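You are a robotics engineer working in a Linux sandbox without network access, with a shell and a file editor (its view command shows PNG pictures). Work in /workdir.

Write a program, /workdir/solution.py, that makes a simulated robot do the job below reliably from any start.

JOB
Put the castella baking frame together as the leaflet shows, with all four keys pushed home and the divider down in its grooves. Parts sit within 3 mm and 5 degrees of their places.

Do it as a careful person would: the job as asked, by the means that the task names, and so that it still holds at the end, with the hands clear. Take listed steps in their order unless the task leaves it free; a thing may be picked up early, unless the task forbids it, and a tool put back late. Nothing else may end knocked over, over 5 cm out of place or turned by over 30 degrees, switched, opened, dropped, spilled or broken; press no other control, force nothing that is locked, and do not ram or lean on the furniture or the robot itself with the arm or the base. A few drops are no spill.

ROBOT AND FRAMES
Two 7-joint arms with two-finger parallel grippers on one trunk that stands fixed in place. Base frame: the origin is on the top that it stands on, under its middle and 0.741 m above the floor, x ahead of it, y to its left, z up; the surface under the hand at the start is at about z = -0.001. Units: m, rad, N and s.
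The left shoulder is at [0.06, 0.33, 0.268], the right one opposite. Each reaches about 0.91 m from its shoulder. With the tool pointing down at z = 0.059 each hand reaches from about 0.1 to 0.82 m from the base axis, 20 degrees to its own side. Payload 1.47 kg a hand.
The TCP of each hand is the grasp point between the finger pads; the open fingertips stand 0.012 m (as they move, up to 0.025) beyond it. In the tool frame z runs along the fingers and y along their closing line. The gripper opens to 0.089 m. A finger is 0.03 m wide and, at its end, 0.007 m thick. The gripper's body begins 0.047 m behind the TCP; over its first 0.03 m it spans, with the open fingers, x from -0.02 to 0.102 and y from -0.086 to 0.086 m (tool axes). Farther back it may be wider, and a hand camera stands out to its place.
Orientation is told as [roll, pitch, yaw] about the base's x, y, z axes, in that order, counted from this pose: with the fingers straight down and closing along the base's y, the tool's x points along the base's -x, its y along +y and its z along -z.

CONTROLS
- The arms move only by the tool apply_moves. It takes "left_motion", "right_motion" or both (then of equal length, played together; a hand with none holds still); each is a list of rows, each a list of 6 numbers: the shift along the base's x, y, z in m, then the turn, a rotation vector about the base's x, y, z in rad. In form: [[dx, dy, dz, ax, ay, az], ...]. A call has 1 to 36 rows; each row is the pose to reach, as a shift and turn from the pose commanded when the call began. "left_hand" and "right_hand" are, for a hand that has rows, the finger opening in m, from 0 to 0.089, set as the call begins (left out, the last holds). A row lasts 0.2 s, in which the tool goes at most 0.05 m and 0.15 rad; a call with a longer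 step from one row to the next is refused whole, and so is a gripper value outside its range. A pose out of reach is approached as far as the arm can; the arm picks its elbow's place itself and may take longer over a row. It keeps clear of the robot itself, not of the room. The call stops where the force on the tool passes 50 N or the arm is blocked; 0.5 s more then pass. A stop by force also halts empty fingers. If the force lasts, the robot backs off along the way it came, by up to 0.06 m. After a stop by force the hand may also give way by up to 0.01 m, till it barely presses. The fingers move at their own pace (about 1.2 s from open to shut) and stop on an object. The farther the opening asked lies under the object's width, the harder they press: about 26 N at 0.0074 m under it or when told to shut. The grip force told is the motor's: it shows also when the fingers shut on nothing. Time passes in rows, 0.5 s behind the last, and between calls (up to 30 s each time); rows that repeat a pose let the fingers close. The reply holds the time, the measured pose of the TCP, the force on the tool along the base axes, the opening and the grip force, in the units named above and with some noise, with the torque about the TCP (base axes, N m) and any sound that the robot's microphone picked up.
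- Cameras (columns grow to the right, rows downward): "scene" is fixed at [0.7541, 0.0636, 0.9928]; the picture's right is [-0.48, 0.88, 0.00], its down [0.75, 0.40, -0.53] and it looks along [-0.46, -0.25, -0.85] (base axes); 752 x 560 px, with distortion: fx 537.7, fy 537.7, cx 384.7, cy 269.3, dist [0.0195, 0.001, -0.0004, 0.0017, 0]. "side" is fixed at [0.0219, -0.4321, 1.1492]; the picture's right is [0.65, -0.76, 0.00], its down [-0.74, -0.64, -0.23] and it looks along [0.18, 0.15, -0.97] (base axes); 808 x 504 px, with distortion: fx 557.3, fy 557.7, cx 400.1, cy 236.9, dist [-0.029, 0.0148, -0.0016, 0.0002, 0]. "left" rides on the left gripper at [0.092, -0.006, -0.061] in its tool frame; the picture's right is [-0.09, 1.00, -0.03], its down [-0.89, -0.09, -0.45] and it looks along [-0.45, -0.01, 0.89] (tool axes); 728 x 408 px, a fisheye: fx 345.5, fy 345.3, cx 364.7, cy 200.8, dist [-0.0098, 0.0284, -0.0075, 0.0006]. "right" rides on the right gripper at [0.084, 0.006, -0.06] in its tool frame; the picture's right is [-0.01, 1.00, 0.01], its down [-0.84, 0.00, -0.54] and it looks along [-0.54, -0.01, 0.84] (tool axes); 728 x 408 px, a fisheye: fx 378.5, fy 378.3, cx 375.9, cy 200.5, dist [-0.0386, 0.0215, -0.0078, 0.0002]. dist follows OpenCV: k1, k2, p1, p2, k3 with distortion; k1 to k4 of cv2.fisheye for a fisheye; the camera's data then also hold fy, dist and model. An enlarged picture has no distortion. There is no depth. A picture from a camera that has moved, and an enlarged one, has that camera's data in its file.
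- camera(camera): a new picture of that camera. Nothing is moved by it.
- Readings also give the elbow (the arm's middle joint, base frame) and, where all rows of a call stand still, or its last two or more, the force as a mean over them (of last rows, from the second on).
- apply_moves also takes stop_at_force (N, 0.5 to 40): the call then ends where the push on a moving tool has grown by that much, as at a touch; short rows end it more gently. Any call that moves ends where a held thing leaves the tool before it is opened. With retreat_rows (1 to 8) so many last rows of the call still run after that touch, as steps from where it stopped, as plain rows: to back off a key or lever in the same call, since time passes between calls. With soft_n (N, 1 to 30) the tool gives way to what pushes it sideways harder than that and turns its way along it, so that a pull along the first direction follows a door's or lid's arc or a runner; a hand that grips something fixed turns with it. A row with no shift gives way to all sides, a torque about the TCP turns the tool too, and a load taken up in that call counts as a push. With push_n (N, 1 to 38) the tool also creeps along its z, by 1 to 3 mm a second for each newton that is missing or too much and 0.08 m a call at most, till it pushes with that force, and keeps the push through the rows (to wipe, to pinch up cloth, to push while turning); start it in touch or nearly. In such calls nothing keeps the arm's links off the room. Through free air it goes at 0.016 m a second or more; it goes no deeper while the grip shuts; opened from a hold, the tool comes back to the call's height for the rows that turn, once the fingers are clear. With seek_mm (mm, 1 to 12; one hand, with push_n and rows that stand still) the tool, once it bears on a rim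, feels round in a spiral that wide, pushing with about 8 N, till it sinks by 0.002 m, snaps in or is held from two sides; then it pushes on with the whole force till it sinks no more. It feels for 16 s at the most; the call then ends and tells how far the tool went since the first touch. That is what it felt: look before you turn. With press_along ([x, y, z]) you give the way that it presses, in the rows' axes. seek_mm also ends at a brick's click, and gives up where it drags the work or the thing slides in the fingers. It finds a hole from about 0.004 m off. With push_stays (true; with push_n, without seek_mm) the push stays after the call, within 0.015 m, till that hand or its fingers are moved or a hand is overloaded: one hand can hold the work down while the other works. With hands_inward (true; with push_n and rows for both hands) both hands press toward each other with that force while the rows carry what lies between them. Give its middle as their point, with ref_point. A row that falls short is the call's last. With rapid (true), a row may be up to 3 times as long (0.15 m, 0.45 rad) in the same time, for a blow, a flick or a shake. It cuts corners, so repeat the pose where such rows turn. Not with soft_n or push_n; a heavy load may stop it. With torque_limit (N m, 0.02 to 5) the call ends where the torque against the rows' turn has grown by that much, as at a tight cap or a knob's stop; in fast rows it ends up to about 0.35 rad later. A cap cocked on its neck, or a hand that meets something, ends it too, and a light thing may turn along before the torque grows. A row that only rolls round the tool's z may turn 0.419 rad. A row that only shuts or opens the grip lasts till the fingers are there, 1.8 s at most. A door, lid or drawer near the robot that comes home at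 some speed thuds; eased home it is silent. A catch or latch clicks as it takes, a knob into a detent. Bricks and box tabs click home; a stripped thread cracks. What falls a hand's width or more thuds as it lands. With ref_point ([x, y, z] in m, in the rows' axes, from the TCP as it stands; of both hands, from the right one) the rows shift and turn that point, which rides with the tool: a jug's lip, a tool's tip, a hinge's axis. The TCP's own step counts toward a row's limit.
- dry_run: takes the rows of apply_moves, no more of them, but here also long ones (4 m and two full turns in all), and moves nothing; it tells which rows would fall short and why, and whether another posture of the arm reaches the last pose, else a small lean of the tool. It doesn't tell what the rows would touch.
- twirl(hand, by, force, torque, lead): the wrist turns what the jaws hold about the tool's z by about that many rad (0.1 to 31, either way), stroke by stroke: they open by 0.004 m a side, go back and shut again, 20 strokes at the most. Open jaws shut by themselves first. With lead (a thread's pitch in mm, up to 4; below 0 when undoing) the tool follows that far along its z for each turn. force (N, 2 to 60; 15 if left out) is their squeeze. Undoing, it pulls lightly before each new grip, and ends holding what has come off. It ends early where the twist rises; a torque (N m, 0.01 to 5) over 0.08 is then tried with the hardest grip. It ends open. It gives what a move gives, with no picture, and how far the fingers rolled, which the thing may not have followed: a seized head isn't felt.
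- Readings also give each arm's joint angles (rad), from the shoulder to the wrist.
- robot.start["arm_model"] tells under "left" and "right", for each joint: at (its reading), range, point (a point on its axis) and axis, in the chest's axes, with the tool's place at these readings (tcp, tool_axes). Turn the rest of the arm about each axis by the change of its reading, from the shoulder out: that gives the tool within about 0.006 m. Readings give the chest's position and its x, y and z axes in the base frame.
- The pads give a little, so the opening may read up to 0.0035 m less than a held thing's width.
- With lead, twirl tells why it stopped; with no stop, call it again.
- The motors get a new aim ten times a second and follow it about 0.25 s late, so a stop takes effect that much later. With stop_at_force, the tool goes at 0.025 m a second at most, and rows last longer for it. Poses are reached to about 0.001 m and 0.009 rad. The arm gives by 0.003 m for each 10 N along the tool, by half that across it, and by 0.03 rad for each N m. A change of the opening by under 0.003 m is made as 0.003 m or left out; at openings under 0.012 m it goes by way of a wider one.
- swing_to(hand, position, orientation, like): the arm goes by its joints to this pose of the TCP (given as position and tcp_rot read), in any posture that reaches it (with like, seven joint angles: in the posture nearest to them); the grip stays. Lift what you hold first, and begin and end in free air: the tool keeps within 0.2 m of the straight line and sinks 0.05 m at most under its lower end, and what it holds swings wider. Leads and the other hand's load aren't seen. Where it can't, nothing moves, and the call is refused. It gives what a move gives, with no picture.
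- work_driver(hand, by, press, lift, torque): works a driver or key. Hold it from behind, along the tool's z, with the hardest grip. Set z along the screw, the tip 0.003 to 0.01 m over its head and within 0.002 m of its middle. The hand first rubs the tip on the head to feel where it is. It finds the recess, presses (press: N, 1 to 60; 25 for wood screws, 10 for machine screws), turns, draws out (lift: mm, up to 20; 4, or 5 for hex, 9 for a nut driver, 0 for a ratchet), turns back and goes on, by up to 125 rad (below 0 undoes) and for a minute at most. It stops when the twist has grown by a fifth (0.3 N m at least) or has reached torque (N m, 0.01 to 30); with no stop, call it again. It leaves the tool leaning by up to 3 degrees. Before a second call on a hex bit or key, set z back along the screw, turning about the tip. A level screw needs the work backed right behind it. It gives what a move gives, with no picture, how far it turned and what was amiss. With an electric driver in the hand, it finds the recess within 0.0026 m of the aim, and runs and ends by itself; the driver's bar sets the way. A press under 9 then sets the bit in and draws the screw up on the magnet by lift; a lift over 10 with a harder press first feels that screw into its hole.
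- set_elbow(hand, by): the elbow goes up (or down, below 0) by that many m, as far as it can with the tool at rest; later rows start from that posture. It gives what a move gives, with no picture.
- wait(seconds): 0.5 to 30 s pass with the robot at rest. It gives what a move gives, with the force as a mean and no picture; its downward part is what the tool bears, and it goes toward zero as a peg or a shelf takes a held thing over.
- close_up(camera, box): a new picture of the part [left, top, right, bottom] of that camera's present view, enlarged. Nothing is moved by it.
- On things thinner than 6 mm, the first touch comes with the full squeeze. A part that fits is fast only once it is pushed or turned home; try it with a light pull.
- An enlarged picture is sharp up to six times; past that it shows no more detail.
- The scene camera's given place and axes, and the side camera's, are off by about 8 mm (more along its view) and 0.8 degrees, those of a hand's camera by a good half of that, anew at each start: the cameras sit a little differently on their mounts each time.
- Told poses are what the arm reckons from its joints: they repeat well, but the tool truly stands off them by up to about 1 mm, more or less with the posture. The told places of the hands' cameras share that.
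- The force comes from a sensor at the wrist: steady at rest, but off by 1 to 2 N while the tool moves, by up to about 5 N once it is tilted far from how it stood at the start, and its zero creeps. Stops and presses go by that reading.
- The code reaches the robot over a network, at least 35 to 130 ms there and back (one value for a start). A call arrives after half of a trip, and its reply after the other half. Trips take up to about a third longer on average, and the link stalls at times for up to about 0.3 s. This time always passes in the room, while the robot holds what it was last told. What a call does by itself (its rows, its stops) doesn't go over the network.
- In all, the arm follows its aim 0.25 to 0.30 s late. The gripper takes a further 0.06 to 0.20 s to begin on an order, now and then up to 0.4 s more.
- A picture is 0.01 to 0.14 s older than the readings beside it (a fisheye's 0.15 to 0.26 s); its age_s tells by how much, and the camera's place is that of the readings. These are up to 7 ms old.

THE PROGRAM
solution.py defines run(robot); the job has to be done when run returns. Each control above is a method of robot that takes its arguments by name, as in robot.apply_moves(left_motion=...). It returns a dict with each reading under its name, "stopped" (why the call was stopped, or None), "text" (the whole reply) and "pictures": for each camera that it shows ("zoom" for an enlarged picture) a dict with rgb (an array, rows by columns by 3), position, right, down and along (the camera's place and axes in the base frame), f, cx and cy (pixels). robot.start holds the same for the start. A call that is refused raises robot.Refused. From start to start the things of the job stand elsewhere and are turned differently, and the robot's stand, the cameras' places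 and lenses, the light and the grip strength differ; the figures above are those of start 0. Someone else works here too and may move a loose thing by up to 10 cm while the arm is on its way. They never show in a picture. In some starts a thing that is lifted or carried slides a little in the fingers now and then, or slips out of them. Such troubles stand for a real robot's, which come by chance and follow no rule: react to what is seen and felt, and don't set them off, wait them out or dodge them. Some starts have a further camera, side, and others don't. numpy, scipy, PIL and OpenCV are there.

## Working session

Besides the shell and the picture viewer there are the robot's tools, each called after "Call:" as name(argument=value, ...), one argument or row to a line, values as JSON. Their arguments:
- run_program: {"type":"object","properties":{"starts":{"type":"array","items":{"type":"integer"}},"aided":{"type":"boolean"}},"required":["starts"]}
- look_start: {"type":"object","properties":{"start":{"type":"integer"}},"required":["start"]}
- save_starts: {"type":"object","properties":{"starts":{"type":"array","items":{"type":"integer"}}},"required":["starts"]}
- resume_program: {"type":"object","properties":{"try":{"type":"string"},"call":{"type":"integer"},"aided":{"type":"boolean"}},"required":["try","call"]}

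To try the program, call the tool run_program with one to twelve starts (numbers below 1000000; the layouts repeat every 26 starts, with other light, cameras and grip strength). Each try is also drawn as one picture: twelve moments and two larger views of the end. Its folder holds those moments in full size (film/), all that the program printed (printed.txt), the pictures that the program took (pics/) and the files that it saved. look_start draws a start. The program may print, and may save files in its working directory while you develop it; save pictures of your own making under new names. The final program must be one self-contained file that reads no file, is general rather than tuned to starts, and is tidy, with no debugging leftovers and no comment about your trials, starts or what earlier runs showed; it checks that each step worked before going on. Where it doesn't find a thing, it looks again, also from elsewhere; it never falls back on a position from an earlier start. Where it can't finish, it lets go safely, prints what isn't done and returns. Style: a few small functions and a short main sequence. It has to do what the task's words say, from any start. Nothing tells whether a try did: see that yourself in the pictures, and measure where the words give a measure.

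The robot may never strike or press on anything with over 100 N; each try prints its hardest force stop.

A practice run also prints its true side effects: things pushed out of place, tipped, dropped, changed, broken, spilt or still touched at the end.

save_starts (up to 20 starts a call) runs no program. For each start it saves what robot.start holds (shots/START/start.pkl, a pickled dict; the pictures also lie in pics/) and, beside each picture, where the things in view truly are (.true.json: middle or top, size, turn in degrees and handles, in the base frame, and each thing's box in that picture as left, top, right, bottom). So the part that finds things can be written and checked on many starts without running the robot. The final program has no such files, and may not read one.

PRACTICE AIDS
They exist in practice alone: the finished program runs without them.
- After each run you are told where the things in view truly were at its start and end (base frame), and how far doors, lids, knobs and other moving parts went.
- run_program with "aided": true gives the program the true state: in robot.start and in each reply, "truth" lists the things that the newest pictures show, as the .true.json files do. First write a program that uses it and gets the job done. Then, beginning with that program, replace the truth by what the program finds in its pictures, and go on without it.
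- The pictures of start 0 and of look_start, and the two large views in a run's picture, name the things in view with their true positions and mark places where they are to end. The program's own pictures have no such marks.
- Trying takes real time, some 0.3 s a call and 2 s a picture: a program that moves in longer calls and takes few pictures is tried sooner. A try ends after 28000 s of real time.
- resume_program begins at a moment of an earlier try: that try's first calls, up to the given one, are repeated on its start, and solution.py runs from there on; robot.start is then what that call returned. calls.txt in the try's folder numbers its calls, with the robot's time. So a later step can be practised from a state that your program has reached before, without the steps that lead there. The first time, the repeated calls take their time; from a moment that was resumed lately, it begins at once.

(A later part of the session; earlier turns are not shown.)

```bash
cd /workdir && cat dev/p1_geometry.py dev/p2_views.py
```

```text
"""Puts the castella baking frame together: a side, both ends, the other side, four keys, the divider.

Parts are found by fitting their edges to the pictures, which also calibrates the cameras.
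Every move is checked beforehand against a box model of the arms and the bench, and every
step is checked afterwards by looking.
"""
import collections
import functools
import itertools

import cv2
import numpy as np
from scipy.spatial.distance import cdist
from scipy.spatial.transform import Rotation

X, Y, Z = np.eye(3)
NIL = np.zeros(3)
MM = 0.001
inv, norm = np.linalg.inv, np.linalg.norm


class Setback(Exception):
    """A step did not go as planned, so it has to be planned again from what is seen now."""


def attempt(step, *arguments):
    """The step's result, or None where it meets a setback."""
    try:
        return step(*arguments)
    except Setback:
        return None


# ---------------------------------------------------------------- poses and boxes

def unit(v):
    return v / (norm(v, axis=-1, keepdims=True) + 1e-12)


def dot(a, b):
    return np.einsum("...i,...i", a, b)


def pose(at=NIL, turn=NIL):
    """4 x 4 poses from places and rotation vectors."""
    turn = np.array(turn, float)
    T = np.zeros(np.broadcast_shapes(np.shape(at), turn.shape)[:-1] + (4, 4))
    T[..., :3, :3] = Rotation.from_rotvec(turn.reshape(-1, 3)).as_matrix().reshape(turn.shape + (3,))
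    T[..., :3, 3], T[..., 3, 3] = at, 1
    return T


def framed(at, x, y, z):
    """4 x 4 poses from places and axes."""
    top = np.stack(np.broadcast_arrays(x, y, z, at), -1)
    return np.concatenate([top, np.broadcast_to([0, 0, 0, 1.0], top.shape[:-2] + (1, 4))], -2)


def place(T):
    return T[..., :3, 3]


def axis(T, k):
    return T[..., :3, k]


def apply(T, points):
    return points @ T[..., :3, :3].swapaxes(-1, -2) + place(T)[..., None, :]


def moved(T, shift=NIL, turn=NIL):
    """T shifted, and turned about its own origin, in base axes."""
    result = pose(shift, turn) @ T
    result[..., :3, 3] = place(T) + shift
    return result


def plumb(T):
    """T, turned as little as it takes to set one of its axes upright."""
    k = np.argmax(abs(T[2, :3]))
    return moved(T, turn=Rotation.align_vectors([Z * np.sign(T[2, k])], [axis(T, k)])[0].as_rotvec())


def change(a, b):
    """The shift and turn that take pose a to the poses b."""
    turn = b[..., :3, :3] @ a[..., :3, :3].swapaxes(-1, -2)
    turn = Rotation.from_matrix(turn.reshape(-1, 3, 3)).as_rotvec().reshape(turn.shape[:-1])
    return np.concatenate([place(b) - place(a), turn], -1)


def near(a, b, shift, turn):
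    way = change(a, b)
    return (norm(way[..., :3], axis=-1) < shift) & (norm(way[..., 3:], axis=-1) < turn)


def line(a, b, step, turn=0.1):
    """Evenly spaced poses from a to b."""
    way = change(a, b)
    t = np.linspace(0, 1, 2 + int(max(norm(way[:3]) / step, norm(way[3:]) / turn)))[:, None]
    return moved(a, t * way[:3], t * way[3:])


def choices(*values):
    """Every combination of the values, as one column for each kind."""
    return [column.reshape(-1, 1) for column in np.meshgrid(*values)]


def boxes(*spans):
    """Boxes (three axes, middle, half sizes) from spans x0, x1, y0, y1, z0, z1 in mm."""
    spans = np.reshape(spans, (-1, 3, 2)) * MM
    axes = np.broadcast_to(np.eye(3), (len(spans), 3, 3))
    return np.concatenate([axes, spans.mean(2)[:, None], np.ptp(spans, axis=2)[:, None] / 2], 1)


def placed(T, solid, scale=1.0):
    """The boxes of a solid at each of the poses T."""
    result = (solid * np.c_[[1, 1, 1, scale, scale]]) @ T[..., None, :3, :3].swapaxes(-1, -2)
    result[..., 3, :] += place(T)[..., None, :]
    result[..., 4, :] = solid[:, 4] * scale
    return result


def grown(solid, margin):
    return solid + np.c_[[0, 0, 0, 0, margin]]


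def covered(points, solid):
    """Which of the points lie in one of the boxes."""
    return sum(((abs((points - box[3]) @ box[:3].T) < box[4]).all(1) for box in solid), np.zeros(len(points))) > 0


def separation(a, b):
    """How far apart boxes are, pair by pair, along their best separating axis."""
    a, b = (np.ascontiguousarray(np.moveaxis(c, 0, -1), np.float32) for c in (a, b))
    crossed = np.cross(a[:3, None], b[None, :3], axis=2).reshape((9,) + a.shape[1:])
    ways = np.ascontiguousarray(np.concatenate([a[:3], b[:3], crossed + 1e-4]))
    spokes = np.concatenate([a[:3] * a[4, :, None], b[:3] * b[4, :, None], a[3:4] - b[3:4]])
    spans = abs(np.einsum("win,kin->kwn", ways, spokes))
    return ((spans[6] - spans[:6].sum(0)) / norm(ways, axis=1)).max(0)


def gap(solids, others, enough=0.03):
    """The clearance, up to `enough`, between each of the solids and the other boxes."""
    own = solids.reshape(-1, 5, 3)
    reach, other_reach = (np.einsum("nki,nk->in", abs(c[:, :3]), c[:, 4]) for c in (own, others))
    i, j = np.nonzero(np.all([abs(own[:, 3, k, None] - others[:, 3, k]) < reach[k, :, None] + (other_reach[k] + enough)
                              for k in range(3)], 0))
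    result = np.full(len(own), float(enough))
    for first in range(0, len(i), 2000):
        batch = slice(first, first + 2000)
        np.minimum.at(result, i[batch], separation(own[i[batch]], others[j[batch]]).astype(float))
    return result.reshape(solids.shape[:-2]).min(-1)


def first_hit(eye, rays, solid):
    """How far each ray from the eye goes before it enters one of the boxes."""
    if len(rays) > 10000:
        return np.concatenate([first_hit(eye, half, solid) for half in np.array_split(rays, 2)])
    start = dot(solid[:, :3], (eye - solid[:, 3])[:, None]).astype(np.float32)
    half = (solid[:, 4] - 0.02 * MM).astype(np.float32)
    enter, leave = -np.inf, np.inf
    for k in range(3):
        pace = (1 / (rays @ solid[:, k].T + 1e-9)).astype(np.float32)
        middle, span = -start[:, k] * pace, half[:, k] * abs(pace)
        enter, leave = np.maximum(enter, middle - span), np.minimum(leave, middle + span)
    return np.where((enter < leave) & (enter > 0), enter, np.inf).min(1, initial=np.inf)


# ---------------------------------------------------------------- the parts' shapes

def ring(points):
    return list(zip(points, points[1:] + points[:1]))


def loft(*rings):
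    """The edges of a solid that runs through these rings of points."""
    rails = [edge for a, b in zip(rings, rings[1:]) for edge in zip(a, b)]
    return ring(rings[0]) + ring(rings[-1]) + rails


def level_ring(x0, x1, y, z):
    return [(x0, -y, z), (x1, -y, z), (x1, y, z), (x0, y, z)]


def both_ends(edges):
    return edges + [[(-x, y, z) for x, y, z in edge] for edge in edges]


class Shape:
    """A part at its nominal size, given in mm: x runs along it, y through it and z up."""

    def __init__(self, name, edges, bulk, solid=None, alike=(), similar=(), spacing=7, bevel=0, holes=()):
        self.name, self.holes = name, np.reshape(holes, (-1, 1)) * MM * X
        self.bulk = boxes(*bulk)                    # its outline; the first box is the one to grip
        self.solid = boxes(*(solid or bulk))        # with its holes
        self.half = (abs(self.bulk[:, 3]) + self.bulk[:, 4]).max(0)
        self.alike = pose(turn=np.pi * np.array([NIL, *alike]))         # half turns that change nothing
        self.similar = pose(turn=np.pi * np.array([NIL, *similar]))     # half turns that change little
        points, tangents = [], []
        for a, b in np.array(edges, float):
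            count = max(2 + 2 * bevel, round(norm(b - a) / spacing))
            points += [a + (b - a) * (k + 1) / (count + 1) for k in range(count)]
            tangents += [unit(b - a)] * count
        self.points, self.tangents = np.array(points) * MM, np.array(tangents)
        self.bevels = bevel * MM * (abs(self.points - self.bulk[0, 3]) < self.bulk[0, 4] + 1e-6).all(1)
        around = unit(np.array(list(itertools.product((-2, -0.7, 0.7, 2), repeat=3))))
        self.inward = unit(self.contains(self.points[:, None] + 2.5 * MM * around) @ around)
        cloud = np.random.default_rng(0).uniform(-1, 1, (400, 3)) * self.half
        self.inside = cloud[self.contains(cloud, MM)][:48]

    def contains(self, points, margin=0.0):
        return (abs(points[..., None, :] - self.solid[:, 3]) < self.solid[:, 4] - margin).all(-1).any(-1)


def side_shape():
    outline = [(-133, -9), (133, -9), (133, 9), (5.6, 9), (5.6, 3.1), (-5.6, 3.1), (-5.6, 9), (-133, 9)]
    mortise = [(90.25, -15.8), (109.75, -15.8), (109.75, 15.8), (90.25, 15.8)]
    edges = loft(*([(x, y, z) for x, y in outline] for z in (-35, 35)))
    edges += both_ends(loft(*([(x, y, z) for x, z in mortise] for y in (-9, 9))))
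    solid = [(-6, 6, -9, 3.1, -35, 35)]
    for s in (-1, 1):
        solid += [(5.6 * s, 90.25 * s, -9, 9, -35, 35), (109.75 * s, 133 * s, -9, 9, -35, 35),
                  (90 * s, 110 * s, -9, 9, 15.8, 35), (90 * s, 110 * s, -9, 9, -35, -15.8)]
    return Shape("long side", edges, [(-133, 133, -9, 9, -35, 35)], solid, alike=[Y], similar=[Z])


def end_shape():
    def section(x, y, z):
        return [(x, -y, -z), (x, y, -z), (x, y, z), (x, -y, z)]

    edges = loft(section(99.5, 9, 15.2), section(103.5, 7, 13.2))[4:]
    for s in (-1, 1):
        edges += ring(level_ring(72.4, 84, 4.35, 15.2 * s)) + [[(55, -9, 35 * s), (55, 9, 35 * s)]]
        for y in (-9, 9):
            steps = [(0, y, 35 * s), (55, y, 35 * s), (55, y, 15.2 * s), (99.5, y, 15.2 * s)]
            edges += list(zip(steps, steps[1:]))
    body = (-55, 55, -9, 9, -35, 35)
    solid = [body] + [(-99.5 - 2 * c, 99.5 + 2 * c, c - 9, 9 - c, c - 15.2, 15.2 - c) for c in (0, 1, 2)]
    return Shape("short end", both_ends(edges), [body, (-103.5, 103.5, -9, 9, -15.2, 15.2)], solid,
                 alike=[X, Y, Z], spacing=5, holes=(-78, 78))


def divider_shape():
    rings = [level_ring(c - 60.8, 60.8 - c, 5 - c, z) for c, z in ((1.2, -35), (0, -32), (0, 32), (1.2, 35))]
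    solid = [(-60.8, 60.8, -5, 5, -32, 32), (-59.6, 59.6, -3.8, 3.8, -35, 35)]
    return Shape("divider", loft(*rings[1:3]) + ring(rings[0]) + ring(rings[3]), [(-60.8, 60.8, -5, 5, -35, 35)],
                 solid, alike=[X, Y, Z], spacing=6)


def key_shape():
    """The shank is flush with the head on the -x side, which goes against the frame."""
    head, shank = (-11, 11, -7, 7, -2.3, 42.9), (-11, -1, -4, 4, -42.9, -2.3)
    edges = loft(level_ring(-11, 11, 7, -2.3), level_ring(-11, 11, 7, 42.9))
    edges += loft(level_ring(-11, -1, 4, -2.7), level_ring(-11, -1, 4, -18),
                  level_ring(-11, -4.1, 4, -38.5), level_ring(-10, -5, 2.85, -42.9))[4:]
    solid = [head, (-11, -1, -4, 4, -18, -2), (-11, -2.6, -4, 4, -28, -2), (-11, -4.1, -4, 4, -38.5, -2),
             (-10, -5, -2.85, 2.85, -42.9, -2)]
    return Shape("key", edges, [head, shank], solid, similar=[Z], spacing=3, bevel=1)


def holder_shape():
    edges = loft(level_ring(-119, 119, 14.2, -19.5), level_ring(-119, 119, 14.2, 24.2))
    block = (-119, 119, -14.2, 14.2, -19.5, 24)
    return Shape("key holder", edges, [block, (-125, 125, -31, 31, -24, -18)], [block], alike=[Z],
                 holes=(-90, -30, 30, 90))


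SIDE, END, DIVIDER, KEY, HOLDER = side_shape(), end_shape(), divider_shape(), key_shape(), holder_shape()
from p1_geometry import *


# ---------------------------------------------------------------- cameras and pictures

class Camera:
    """What has been learnt about one camera: how it sits off its told pose, and its colour cast."""

    def __init__(self, name):
        self.name, self.error, self.tint = name, np.zeros(6), None

    def nudge(self, by):
        self.error = self.error + by


class View:
    """One picture, with the boxes of the robot and of the parts as they stood when it was taken."""

    def __init__(self, camera, picture, screens):
        self.camera, self.lens, self.error = camera, picture, np.zeros(6)
        rough = framed(*(np.array(picture[k], float) for k in ("position", "right", "down", "along")))
        self.told = pose(place(rough), Rotation.from_matrix(rough[:3, :3]).as_rotvec())
        self.screens = screens
        self.focal = np.array([picture["f"], picture.get("fy", picture["f"])])
        self.middle = np.array([picture["cx"], picture["cy"]]) - 0.5
        self.rgb = cv2.GaussianBlur(picture["rgb"].astype(np.float32), (0, 0), 0.7)
        self.size = np.array(self.rgb.shape[1::-1])
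        self.wood = self.redwood = None

    @property
    def tone(self):
        """Red against green, green against blue, and brightness, as logarithms."""
        level = np.log(cv2.GaussianBlur(self.rgb, (0, 0), 0.8) + 8)
        return np.dstack([level[..., :2] - level[..., 1:], level[..., 1]])

    @property
    def T(self):
        return moved(self.told @ pose(*self.camera.error.reshape(2, 3)), *self.error.reshape(2, 3))

    def nudge(self, by):
        self.error = self.error + by

    def radius(self, angle):
        """How far from the picture's middle a ray at this angle to the lens axis lands."""
        k = self.lens.get("dist", np.zeros(5))
        if self.lens.get("model") == "fisheye":
            return angle * np.polyval([k[3], k[2], k[1], k[0], 1], angle * angle)
        return np.tan(angle) * np.polyval([k[4], k[1], k[0], 1], np.tan(angle) ** 2)

    def project(self, points):
        """The pixels of these points, and which of them are in the picture."""
        T = self.T.astype(points.dtype)
        local = (points - place(T)) @ T[:3, :3]
        off = np.hypot(local[..., 0], local[..., 1]) + 1e-12
        angle = np.arctan2(off, local[..., 2])
        flat = local[..., :2] * (self.radius(np.minimum(angle, 1.1)) / off)[..., None]
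        if self.lens.get("model") == "radial":
            skew = np.array(self.lens["dist"][3:1:-1])
            flat = flat * (1 + 2 * flat @ skew)[..., None] + skew * dot(flat, flat)[..., None]
        pixels = flat * self.focal + self.middle
        return pixels, (angle < 0.98) & (pixels > 1).all(-1) & (pixels < self.size - 2).all(-1)

    def rays(self, step):
        """The direction of every step-th pixel."""
        pixels = np.dstack(np.meshgrid(*(np.arange(step // 2, n, step) for n in self.size)))
        flat, angles = (pixels - self.middle) / self.focal, np.linspace(0, 1.1, 100)
        angle = np.interp(norm(flat, axis=2), self.radius(angles), angles)[..., None]
        return np.dstack([unit(flat) * np.sin(angle), np.cos(angle)]) @ self.T[:3, :3].T

    def sees(self, points, solid=boxes()):
        """Which of the points are in the picture and hidden neither by the robot nor by the solid."""
        seen, eye = self.project(points)[1], place(self.T)
        rays = points[seen] - eye
        seen[seen] = first_hit(eye, unit(rays), np.concatenate([self.screens, solid])) > norm(rays, axis=1) - MM
        return seen

    def mark_wood(self, board_points):
        """Rates each pixel from 0 to 1 as wood, and as the keys' dark red wood, by its tone against the board's."""
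        if self.camera.tint is None and (seen := self.sees(board_points)).mean() > 0.2:
            tones = sample(self.tone, self.project(board_points[seen])[0])
            self.camera.tint = np.median(tones[tones[:, 0] < np.percentile(tones[:, 0], 30) + 0.08], 0)
        tone = self.tone - (self.neutral() + [-0.1, 0.21, -0.5] if self.camera.tint is None else self.camera.tint)
        self.wood = np.clip((tone @ [1, 0.45, 0] - 0.09) / 0.14, 0, 1).astype(np.float32)
        self.redwood = np.clip((tone @ [1, -0.3, -0.2] - 0.42) / 0.2, 0, 1).astype(np.float32) * self.wood

    def hidden(self):
        """The pixels that the robot covers."""
        rays = self.rays(8)
        hidden = np.isfinite(first_hit(place(self.T), rays.reshape(-1, 3), grown(self.screens, MM)))
        return cv2.resize(hidden.reshape(rays.shape[:2]).astype(np.float32), self.size)

    @property
    def maybe_wood(self):
        return np.maximum(self.wood, self.hidden)

    def neutral(self):
        """The tone of the brighter grey things in the picture."""
        tone = self.tone
        pale = tone[(norm(tone[..., :2] - [0.03, 0.05], axis=2) < 0.2) & (self.rgb.max(2) < 250)]
        blue = pale @ [0, -1, 1]
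        return np.median(pale[blue >= np.percentile(blue, 75)], 0) if len(pale) else np.array([0, 0, 5.0])

    def green(self):
        tone = cv2.GaussianBlur(self.tone, (0, 0), 1.5) - self.neutral()
        return (tone @ [-2, 1, 0] > 0.2) & (tone[..., 0] < -0.02)


def sample(image, pixels):
    """The image's values at the nearest pixels."""
    column, row = np.moveaxis(np.rint(pixels).astype(int), -1, 0)
    return image[row.clip(0, image.shape[0] - 1), column.clip(0, image.shape[1] - 1)]


def find_board(views, level):
    """The pose of the green board's top, with x along it, and its half length and width."""
    cell = 0.005
    grid = np.dstack(np.broadcast_arrays(*np.meshgrid(np.arange(-0.2, 1.2, cell), np.arange(-1, 1, cell)), level))
    votes, looks = np.zeros((2,) + grid.shape[:2])
    for view in views:
        seen = view.sees(grid.reshape(-1, 3)).reshape(looks.shape)
        looks += seen
        votes += seen & sample(view.green(), view.project(grid)[0])
    mask = cv2.morphologyEx((votes > looks / 3.5).astype(np.uint8), cv2.MORPH_OPEN, np.ones((5, 5)))
    count, labels = cv2.connectedComponents(cv2.dilate(mask, np.ones((13, 13))))
    if count < 2:
        raise Setback("the board is not in sight")
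    cells = np.argwhere((labels == np.bincount(labels[mask > 0]).argmax()) & (mask > 0))
    points = grid[tuple(cells[::3].T)]
    frames = pose(turn=Z * np.radians(np.arange(0, 180, 0.5))[:, None])
    spans = np.percentile(apply(inv(frames), points), [0.5, 99.5], axis=1)
    best = np.argmin(spans[1, :, 1] - spans[0, :, 1])
    return frames[best] @ pose(spans[:, best].mean(0)), np.ptp(spans[:, best, :2], axis=0) / 2 / 0.99


def print_beside(board, views):
    """How much black print on a pale ground the pictures show along the board's +y edge."""
    along, up = np.random.default_rng(0).uniform(0, 1, (2, 3000))
    points = apply(board, np.c_[0.36 * along - 0.18, 0.205 + 0.11 * up, 0.03 + 0.19 * up])
    marks = []
    for view in views:
        grey, patch = np.log(view.rgb[..., 1] + 8), np.ones((9, 9))
        ink = (cv2.morphologyEx(grey, cv2.MORPH_BLACKHAT, patch) > 0.25) & (cv2.dilate(grey, patch) > np.percentile(grey, 60))
        marks.append(sample(ink, view.project(points[view.sees(points)])[0]))
    return np.concatenate(marks + [[0]]).mean()
```

```bash
cd /workdir && cat dev/p3_robot.py
```

```text
from p2_views import *


# ---------------------------------------------------------------- the robot and the bench

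WIDEST = 0.089
MOST_ROWS = 36
RISES = np.array([0, 15, 30, 45, 60, 80, 100, 120, 150, 190, 240, 300, 360]) * MM
PALM = boxes((-24, 24, -46, 46, -85, -47), (-38, 38, -48, 48, -205, -85), (20, 104, -22, 22, -115, -47),
             (-68, -30, -18, 18, -127, -81))
TRUNK = boxes((-110, 55, -65, 65, 0, 135), (-75, 25, -40, 40, 0, 1200))
JOINT_RANGE = np.array([[-2.2, -0.85, -1, 0.75, -1.9, 0.35, -2.93], [2.2, 1.6, 1, 2.95, 1.9, 2.2, 2.93]])
TUCKED, STRETCHED = np.array([[0, -0.62, 0, 2.19, 0, 1.57, 0], [0, 0.1, 0, 1.47, 0, 1.57, 0]])
# Ways round: how far the arm folds (or stretches) at a stop on the way, and how much of its sweep and of the rest is done.
DETOURS = [(0, 0.5, 0.5), (0.3, 0.5, 0.5), (0.6, 0.5, 0.5), (1, 0.5, 0.5), (1, 0.15, 0.15), (1, 0.85, 0.85),
           (0, 0.5, 1), (0, 0.5, 0), (0.6, 0.7, 1), (0.6, 0.3, 0), (-0.5, 0.5, 0.5), (-1, 0.5, 0.5)]
DOWN = pose(turn=np.pi * Y)


def fingertip(opening):
    """How far the fingertips stand beyond the TCP."""
    return np.sqrt(0.055 ** 2 - (opening / 2 - 0.009) ** 2) - 0.030


def fingers(opening):
    """The fingers' pads, backs and knuckles as boxes in the tool frame."""
    y, z = opening / 2 / MM, fingertip(opening) / MM
    pieces = (15, 6, 0, 43), (11, 13.5, 5, 43), (13, 22, 42, 56), (13, 42, 54, 80)
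    return boxes(*((-x, x, s * y, s * (y + thick), z - root, z - tip) for x, thick, tip, root in pieces for s in (-1, 1)))


def claimed(body):
    """The room that the other arm keeps out of: an arm's boxes, with a wide berth on the shoulder's bulging side."""
    return np.concatenate([body[:-1], placed(pose(-0.015 * body[-1, 1]), grown(body[-1:], 0.02))])


class Part:
    def __init__(self, shape, T, resting=True):
        self.shape, self.T, self.resting = shape, T, resting

    @property
    def fallen(self):
        return abs(self.T[2, 2]) < 0.7

    def nudge(self, by):
        self.T = moved(self.T, by[:3], by[3:])


class Arm:
    """The joints and links of one arm, which always works with its elbow up."""

    def __init__(self, start, name, tool):
        model = start["arm_model"][name]
        chest = framed(np.array(start["chest position"]), *np.array(start["chest axes"]))
        self.points, self.axes = apply(chest, np.array(model["point"])), unit(np.array(model["axis"]) @ chest[:3, :3].T)
        self.zero, self.tool, self.sense = np.array(model["at"]), tool, np.sign(self.axes[0, 2])
        self.shoulder, _, elbow, wrist, _, flange = self.points[1:]
        self.upper, self.fore = norm(elbow - self.shoulder), norm(wrist - elbow)
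        self.kinks = np.arccos(abs(dot(self.axes[[2, 4]], unit(np.array([elbow - self.shoulder, wrist - elbow])))))
        self.length = dot(place(tool) - wrist, axis(tool, 2))
        heel = place(tool) - self.length * axis(tool, 2)
        self.crank = norm(heel - wrist)
        self.column = placed(pose(self.shoulder), boxes((-65, 65, -65, 65, -270, -60)))
        self.limbs = {}
        for joint, a, b, hinge, inner, outer, thick in ((5, wrist, heel, 5, 52, 52, 50), (3, elbow, wrist, 3, 58, 108, 55),
                                                        (2, self.shoulder, elbow, 3, 102, 60, 58)):
            x, y = unit(b - a), -self.sense * self.axes[hinge]
            limb = boxes((-thick, norm(b - a) / MM + 45, -inner, outer, -thick, thick))
            self.limbs[joint] = placed(framed(a, x, y, np.cross(x, y)), limb)

    def joints(self, T):
        """The joint angles at these tool poses."""
        z = axis(T, 2)
        wrist = heel = place(T) - self.length * z - self.shoulder
        for _ in range(8):
            out, span = unit(wrist * [1, 1, 0]), norm(wrist, axis=-1).clip(0.06, self.upper + self.fore - 1e-6)
            slope = np.arctan2(dot(wrist, out), wrist[..., 2])
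            upper = slope - self.kinks[0] - np.arccos((self.upper ** 2 + span ** 2 - self.fore ** 2) / (2 * self.upper * span))
            fore = slope + self.kinks[1] + np.arccos((self.fore ** 2 + span ** 2 - self.upper ** 2) / (2 * self.fore * span))
            forearm = out * np.sin(fore)[..., None] + Z * np.cos(fore)[..., None]
            hinge = unit(np.cross(forearm, z))
            crank = np.cross(z, hinge)
            wrist = heel - self.crank * crank
        across = np.cross(Z, out)
        return np.stack([self.sense * np.arctan2(out[..., 1], out[..., 0]), upper, 0 * upper, fore - upper,
                         self.sense * np.arctan2(dot(np.cross(across, hinge), forearm), dot(across, hinge)),
                         np.arccos(dot(forearm, z).clip(-1, 1)),
                         self.sense * np.arctan2(-dot(crank, axis(T, 1)), dot(crank, axis(T, 0)))], -1)

    def links(self, angles):
        """How each link has moved, at these joint angles, from where it was at the start."""
        turns = pose(self.points, (angles - self.zero)[..., None] * self.axes) @ pose(-self.points)
        return list(itertools.accumulate(np.moveaxis(turns, -3, 0), np.matmul))

    def tool_at(self, angles):
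        return self.links(angles)[-1] @ self.tool

    def reaches(self, T, leeway=0.0):
        """Which tool poses the arm takes without being stretched, cramped or near a joint's limit."""
        angles, heel = self.joints(T), place(T) - self.length * axis(T, 2) - self.shoulder
        within = (angles > JOINT_RANGE[0] - leeway) & (angles < JOINT_RANGE[1] + leeway)
        return within.all(-1) & (norm(heel[..., :2], axis=-1) > 0.19 - leeway / 4)

    def body(self, T, angles, opening):
        """The boxes of fingers, gripper and arm."""
        links = self.links(angles)
        return np.concatenate([placed(T, np.concatenate([fingers(opening), PALM]))]
                              + [placed(links[joint], limb) for joint, limb in self.limbs.items()], -3)


class Hand(Arm):
    """One arm's readings and moves."""

    def __init__(self, cell, name):
        self.cell, self.name = cell, name
        self.load = self.hold = self.width = self.loose_width = None
        super().__init__(cell.reply, name, self.T)
        self.aim, self.parked = self.T, self.column
        self.bracket = inv(self.T) @ View(None, cell.reply["pictures"][name], None).told

    def reading(self, what):
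        return np.array(self.cell.reply[f"{self.name}_{what}"], float)

    @property
    def T(self):
        return pose(self.reading("position"), Rotation.from_euler("xyz", self.reading("tcp_rot")).as_rotvec()) @ DOWN

    @property
    def angles(self):
        return self.reading("joint angles")

    @property
    def opening(self):
        return float(self.reading("grip_width"))

    @property
    def other(self):
        return next(hand for hand in self.cell.hands if hand is not self)

    def standing(self):
        return self.body(self.T, self.angles, self.opening)

    def room(self, T, opening, obstacles, carried=None, angles=None):
        """The clearance at these tool poses; carried are boxes in the tool frame."""
        body = self.body(T, self.joints(T) if angles is None else angles, opening)
        others = np.concatenate([obstacles, self.cell.furniture, self.cell.ground, TRUNK, self.other.column])
        room = np.minimum(gap(body, others), gap(body[..., :-3, :, :], self.column))
        if carried is not None:
            room = np.minimum(room, gap(placed(T, carried), np.concatenate([others, self.column])))
        return room

    def present_room(self, T, angles=None, sway=0.0):
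        """The clearance at these tool poses for the hand and its load, with all else as it stands."""
        cell = self.cell
        obstacles = np.concatenate([cell.bulk(p for p in cell.parts if p is not self.load), self.other.standing()])
        carried = grown(placed(self.hold, self.load.shape.bulk, cell.scale), sway) if self.load else None
        return self.room(T, self.opening, grown(obstacles, sway), carried, angles)

    def wall_room(self, angles):
        return gap(self.body(self.tool_at(angles), angles, self.opening), self.cell.furniture[1:], 0.05)

    def route(self, goal):
        """The poses to go through on a clear way to the goal: up as far as needed, across and down."""
        ends = np.array([self.aim, goal])
        slack = min(self.present_room(self.aim), 0) - 2 * MM, 0
        headroom = RISES[np.cumprod(self.reaches(moved(ends[:, None], Z * RISES[1:, None]), 0.15), 1).sum(1)]

        @functools.cache
        def raised(height):
            rises = (height - place(ends)[:, 2]).clip(0, headroom)
            tops = moved(ends, Z * rises[:, None])
            angles = np.where([[rises[0] > 0], [True]], self.joints(tops), self.angles)
            clear = all(self.present_room(line(*pair, 0.01)).min() > least for *pair, least in zip(ends, tops, slack))
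            return tops, angles, self.present_room(tops, angles).min() if clear else -1

        for margin, (tuck, sweep, share), height in itertools.product((0.008, 0.0005), DETOURS, place(ends)[:, 2].min() + RISES):
            tops, (first, last), room = raised(height)
            middle = first + np.r_[sweep, [share] * 6] * (last - first)
            middle[1:6] += abs(tuck) * ((TUCKED if tuck > 0 else STRETCHED) - middle)[1:6]
            stops = [first, middle, last] if tuck or sweep != share or abs(last[0] - first[0]) > 1.1 else [first, last]
            angles = np.concatenate([np.linspace(a, b, 48 // (len(stops) - 1)) for a, b in zip(stops, stops[1:])])
            if room > margin and self.present_room(self.tool_at(angles), angles, 0.003 + margin / 2).min() > margin:
                return [tops[0], *map(self.tool_at, stops[1:-1]), tops[1]]
        raise Setback(f"the {self.name} hand has no clear way")

    def find_way(self, goal):
        """A route to the goal; where there is none, an idle other hand makes way and this one edges out of its corner."""
        route = attempt(self.route, goal)
        if not route and not self.other.load:
            self.other.park()
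            route = attempt(self.route, goal)
        if not route:
            self.edge_out()
        return route or self.route(goal)

    def edge_out(self):
        """Gets out of a tight spot by small guarded steps, each the way that gains the most room."""
        for _ in range(3):
            steps = moved(self.aim, np.hstack(choices((0, -0.025, 0.025), (0, -0.025, 0.025), (0, 0.025))))
            room = self.present_room(steps) + self.reaches(steps, 0.12) - 1
            if room[0] > min(room.max() - MM, 0.015) or self.glide(steps[room.argmax()], stop_at_force=6):
                break

    def travel(self, goal):
        """Takes the hand, and what it holds, through free air to the goal."""
        def arrives(T, upright=False, **options):
            if near(self.aim, T, 0.3 * MM, 0.003):
                return True
            straight = near(self.aim, T, 0.03, 0.15) or upright and min(self.aim[2, 3], T[2, 3]) < 0.33
            return not (self.glide(T, **options) if straight else self.swing(T)) and near(self.T, T, 0.005, 0.05)

        if not self.reaches(goal, 0.12):
            raise Setback(f"the {self.name} hand cannot reach its goal")
        for _ in range(2):
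            top, *swings = self.find_way(goal)
            if arrives(top, True) and all(map(arrives, swings)) and arrives(goal, True, stop_at_force=7):
                return
            self.aim = self.T
            note("ASTRAY", self.cell.reply["stopped"], self.angles, self.reading("ft_force"))
            if self.cell.reply["stopped"] or norm(self.reading("ft_force")) > 9:
                self.back_off()
                break
        raise Setback(f"the {self.name} hand did not arrive")

    def back_off(self):
        """Gets away from what stopped a move: if that was the wall, it gets a wider berth from now on."""
        if "blocked" in str(self.cell.reply["stopped"]) and (room := self.wall_room(self.angles)) < 0.05:
            self.cell.furniture[1:] = grown(self.cell.furniture[1:], max(room + 0.015, 0.003))
            self.leave_wall()
        self.glide(moved(self.aim, 0.04 * Z), stop_at_force=10)

    def swing(self, goal):
        """Goes to the goal by the joints; a way that is refused is taken in halves."""
        angles, orientation = self.joints(goal), Rotation.from_matrix((goal @ DOWN)[:3, :3]).as_euler("xyz")
        try:
            reply = self.cell.robot.swing_to(hand=self.name, position=place(goal).tolist(),
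                                             orientation=orientation.tolist(), like=angles.tolist())
        except self.cell.robot.Refused:
            note("REFUSED", self.name, self.angles, angles, place(self.T), place(goal))
            if near(self.T, goal, 0.1, 0.45):
                return self.glide(goal)
            return self.swing(self.tool_at((self.angles + angles) / 2)) or self.swing(goal)
        return self.take_reply(reply, goal)

    def glide(self, goal, step=0.025, pause=0, opening=None, **options):
        """Goes straight to the goal and stays for `pause` rows; returns why it stopped early, if it did."""
        step = max(step, norm(place(goal) - place(self.aim)) / (MOST_ROWS - 1 - pause))
        rows = change(self.aim, line(self.aim, goal, step)[1:]).tolist()
        options[f"{self.name}_motion"] = rows + rows[-1:] * pause
        if opening is not None:
            options[f"{self.name}_hand"] = float(min(opening, WIDEST))
        return self.take_reply(self.cell.robot.apply_moves(**options), goal)

    def set_opening(self, opening):
        self.glide(self.aim, opening=opening)

    def take_reply(self, reply, goal):
        self.cell.reply, stopped = reply, reply["stopped"]
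        self.aim = self.T if stopped else goal
        for hand in self.cell.hands:
            if hand.load:
                hand.check_load(lost=hand is self and "left the tool" in str(stopped))
        return stopped

    def check_load(self, lost=False):
        """Moves the load along with the hand, if the fingers still have it."""
        part = self.load
        way = change(part.T, self.T @ self.hold) * ([1, 1, 0, 0, 0, 1] if part.resting else 1)
        part.T = moved(part.T, way[:3], way[3:])
        if lost or self.opening < self.width - 0.004:
            self.load = None
            raise Setback(f"a {part.shape.name} slipped out of the {self.name} hand")

    def leave_wall(self):
        """Turns the arm, by as little as it takes, out of the room that is set aside for the wall."""
        if min(self.wall_room(self.angles), self.wall_room(self.joints(self.aim))) < 0.008:
            turns = np.c_[sorted(np.linspace(-1.2, 1.2, 49), key=abs)] * Z
            tools = pose(self.shoulder + 0.03 * Z, turns) @ pose(-self.shoulder) @ self.aim
            self.swing(tools[self.present_room(tools).clip(max=0.015).argmax()])

    def park(self):
        """Folds the arm and turns it as far out of the way as there is room."""
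        sweep, stretch, spin = np.meshgrid(np.arange(0.8, -1.1, -0.2), (0, 0.25, 0.5, 0.75), (0, -2, -1, 1, 2), indexing="ij")
        spots = self.tool_at(TUCKED + np.stack([sweep, stretch, 0 * spin, -stretch, 0 * spin, 0 * spin, spin], -1))
        room = self.room(spots, WIDEST, boxes()).min(2).clip(max=0.014)
        free = room.max(1) > 0.005
        for k in free.argmax() + np.flatnonzero(np.cumprod(free[free.argmax():]))[::-1]:
            spot = spots[k, room[k].argmax(), 0]
            if near(self.aim, spot, 0.01, 0.1):
                break
            if attempt(self.route, spot):
                self.travel(spot)
                break
        else:
            self.edge_out()
        self.parked = grown(claimed(self.standing()), 0.008)


class Cell:
    """The robot and all that is known of the bench in front of it."""

    def __init__(self, robot):
        self.robot, self.reply = robot, robot.start
        self.hands = [Hand(self, "left"), Hand(self, "right")]
        self.cameras = {name: Camera(name) for name in robot.start["pictures"]}
        self.parts, self.base, self.site, self.calibrated = [], None, boxes(), False
        self.rng, self.unrest = np.random.default_rng(0), 0.0
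        self.scale, self.level = 1.0, 0.006
        self.board, self.board_half, self.furniture = None, None, None

    def find_bench(self, views):
        """Finds the board, and sets room aside for the leaflet beside it and for the wall behind that."""
        board, self.board_half = find_board(views, self.level)
        self.board = max((board, moved(board, turn=np.pi * Z)), key=lambda T: print_beside(T, views))
        wall = placed(self.board, boxes((-350, -140, 372, 600, 0, 1500), (-350, 250, 520, 600, 0, 1500)))
        leaflet = placed(self.board @ pose(0.178 * Y, -0.52 * X), boxes((-252, 252, 0, 35, -20, 297)))
        self.furniture = np.concatenate([leaflet, wall])
        for view in views:
            self.mark_wood(view)
        for hand in self.hands:
            hand.leave_wall()

    @property
    def ground(self):
        x, y = self.board_half / MM
        return placed(moved(self.board, Z * (self.level - self.board[2, 3])),
                      boxes((-x, x, -y, y, -50, 0), (-3000, 3000, -3000, 3000, -500, -11.5)))

    def nudge(self, by):
        self.level, self.scale = self.level + by[0], self.scale + by[1]

    def settled(self, shape, T):
        """The poses T, raised or lowered to rest on the board; an upright key rests in its holder."""
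        height = abs(T[..., 2, :3]) @ shape.half + 0.0067 * (shape is KEY) * (T[..., 2, 2] > 0.99)
        return moved(T, Z * (self.level + self.scale * height - T[..., 2, 3])[..., None])

    def on_board(self, points, margin=0.0):
        return (abs(apply(inv(self.board), points)[..., :2]) < self.board_half - margin).all(-1)

    def bulk(self, parts):
        return np.concatenate([boxes()] + [placed(p.T, p.shape.bulk, self.scale) for p in parts])

    def solid(self, parts):
        return np.concatenate([boxes()] + [placed(p.T, p.shape.solid, self.scale) for p in parts])

    def of(self, shape):
        return [part for part in self.parts if part.shape is shape]

    def view(self, name, picture):
        screens = [TRUNK]
        for hand in self.hands:
            screens += [hand.column, placed(hand.T, fingers(hand.opening)) if hand.name == name else hand.standing()]
        view = View(self.cameras[name], picture, np.concatenate(screens))
        if self.board is not None:
            self.mark_wood(view)
        return view

    def mark_wood(self, view):
        spots = np.random.default_rng(0).uniform(-0.9, 0.9, (600, 3)) * np.r_[self.board_half, 0]
        view.mark_wood(apply(self.board, spots))

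    def picture(self, name):
        return self.view(name, self.robot.camera(camera=name)["pictures"][name])


def aim_camera(hand, target, distance, dislike, lowest=0.0):
    """Points the camera at the target from the free place that dislike(joint angles, camera poses) rates lowest."""
    slants, headings, rolls, far = np.meshgrid(np.radians([0, 15, 30, 45, 60]), np.radians(np.arange(0, 360, 22.5)),
                                               np.radians(np.arange(0, 360, 22.5)), [1, 1.25, 1.6, 2.1])
    turns = [pose(turn=a.reshape(-1, 1) * k) for a, k in ((headings, Z), (np.pi + slants, Y), (rolls, Z))]
    eyes = pose(target) @ turns[0] @ turns[1] @ turns[2] @ pose(-Z * distance * far.reshape(-1, 1))
    tools = eyes @ inv(hand.bracket)
    lean = np.arccos(-tools[:, 2, 2].clip(-1, 1))
    usable = hand.reaches(tools) & (lean < 0.8) & (tools[:, 2, 3] > lowest)
    cost = dislike(hand.joints(tools[usable]), eyes[usable]) + (0.6 * lean + 1.5 * far.ravel())[usable]
    tools = tools[usable][np.argsort(cost)[:np.isfinite(cost).sum()]]
    for first in range(0, len(tools), 40):
        batch = tools[first:first + 40]
        for tool in batch[hand.present_room(batch) > 0.022][:1]:
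            if attempt(hand.route, tool):
                hand.travel(tool)
                return True
    return False


def scan(hand, targets, distance, lowest):
    """Pictures of the targets, with the wrist turned further for each, from steep and from slanted in turn."""
    views, spins = [], np.linspace(2.4, -2.4, len(targets)) * (1 if hand.angles[6] > 0 else -1)
    for target, spin, slant in zip(targets, spins, itertools.cycle((0.0, 0.7))):
        def dislike(angles, eyes):
            return abs(angles[:, 6] - spin) + 1.5 * abs(np.arccos(-eyes[:, 2, 2].clip(-1, 1)) - slant)

        if aim_camera(hand, target, distance, dislike, lowest):
            views.append(hand.cell.picture(hand.name))
    return views
```

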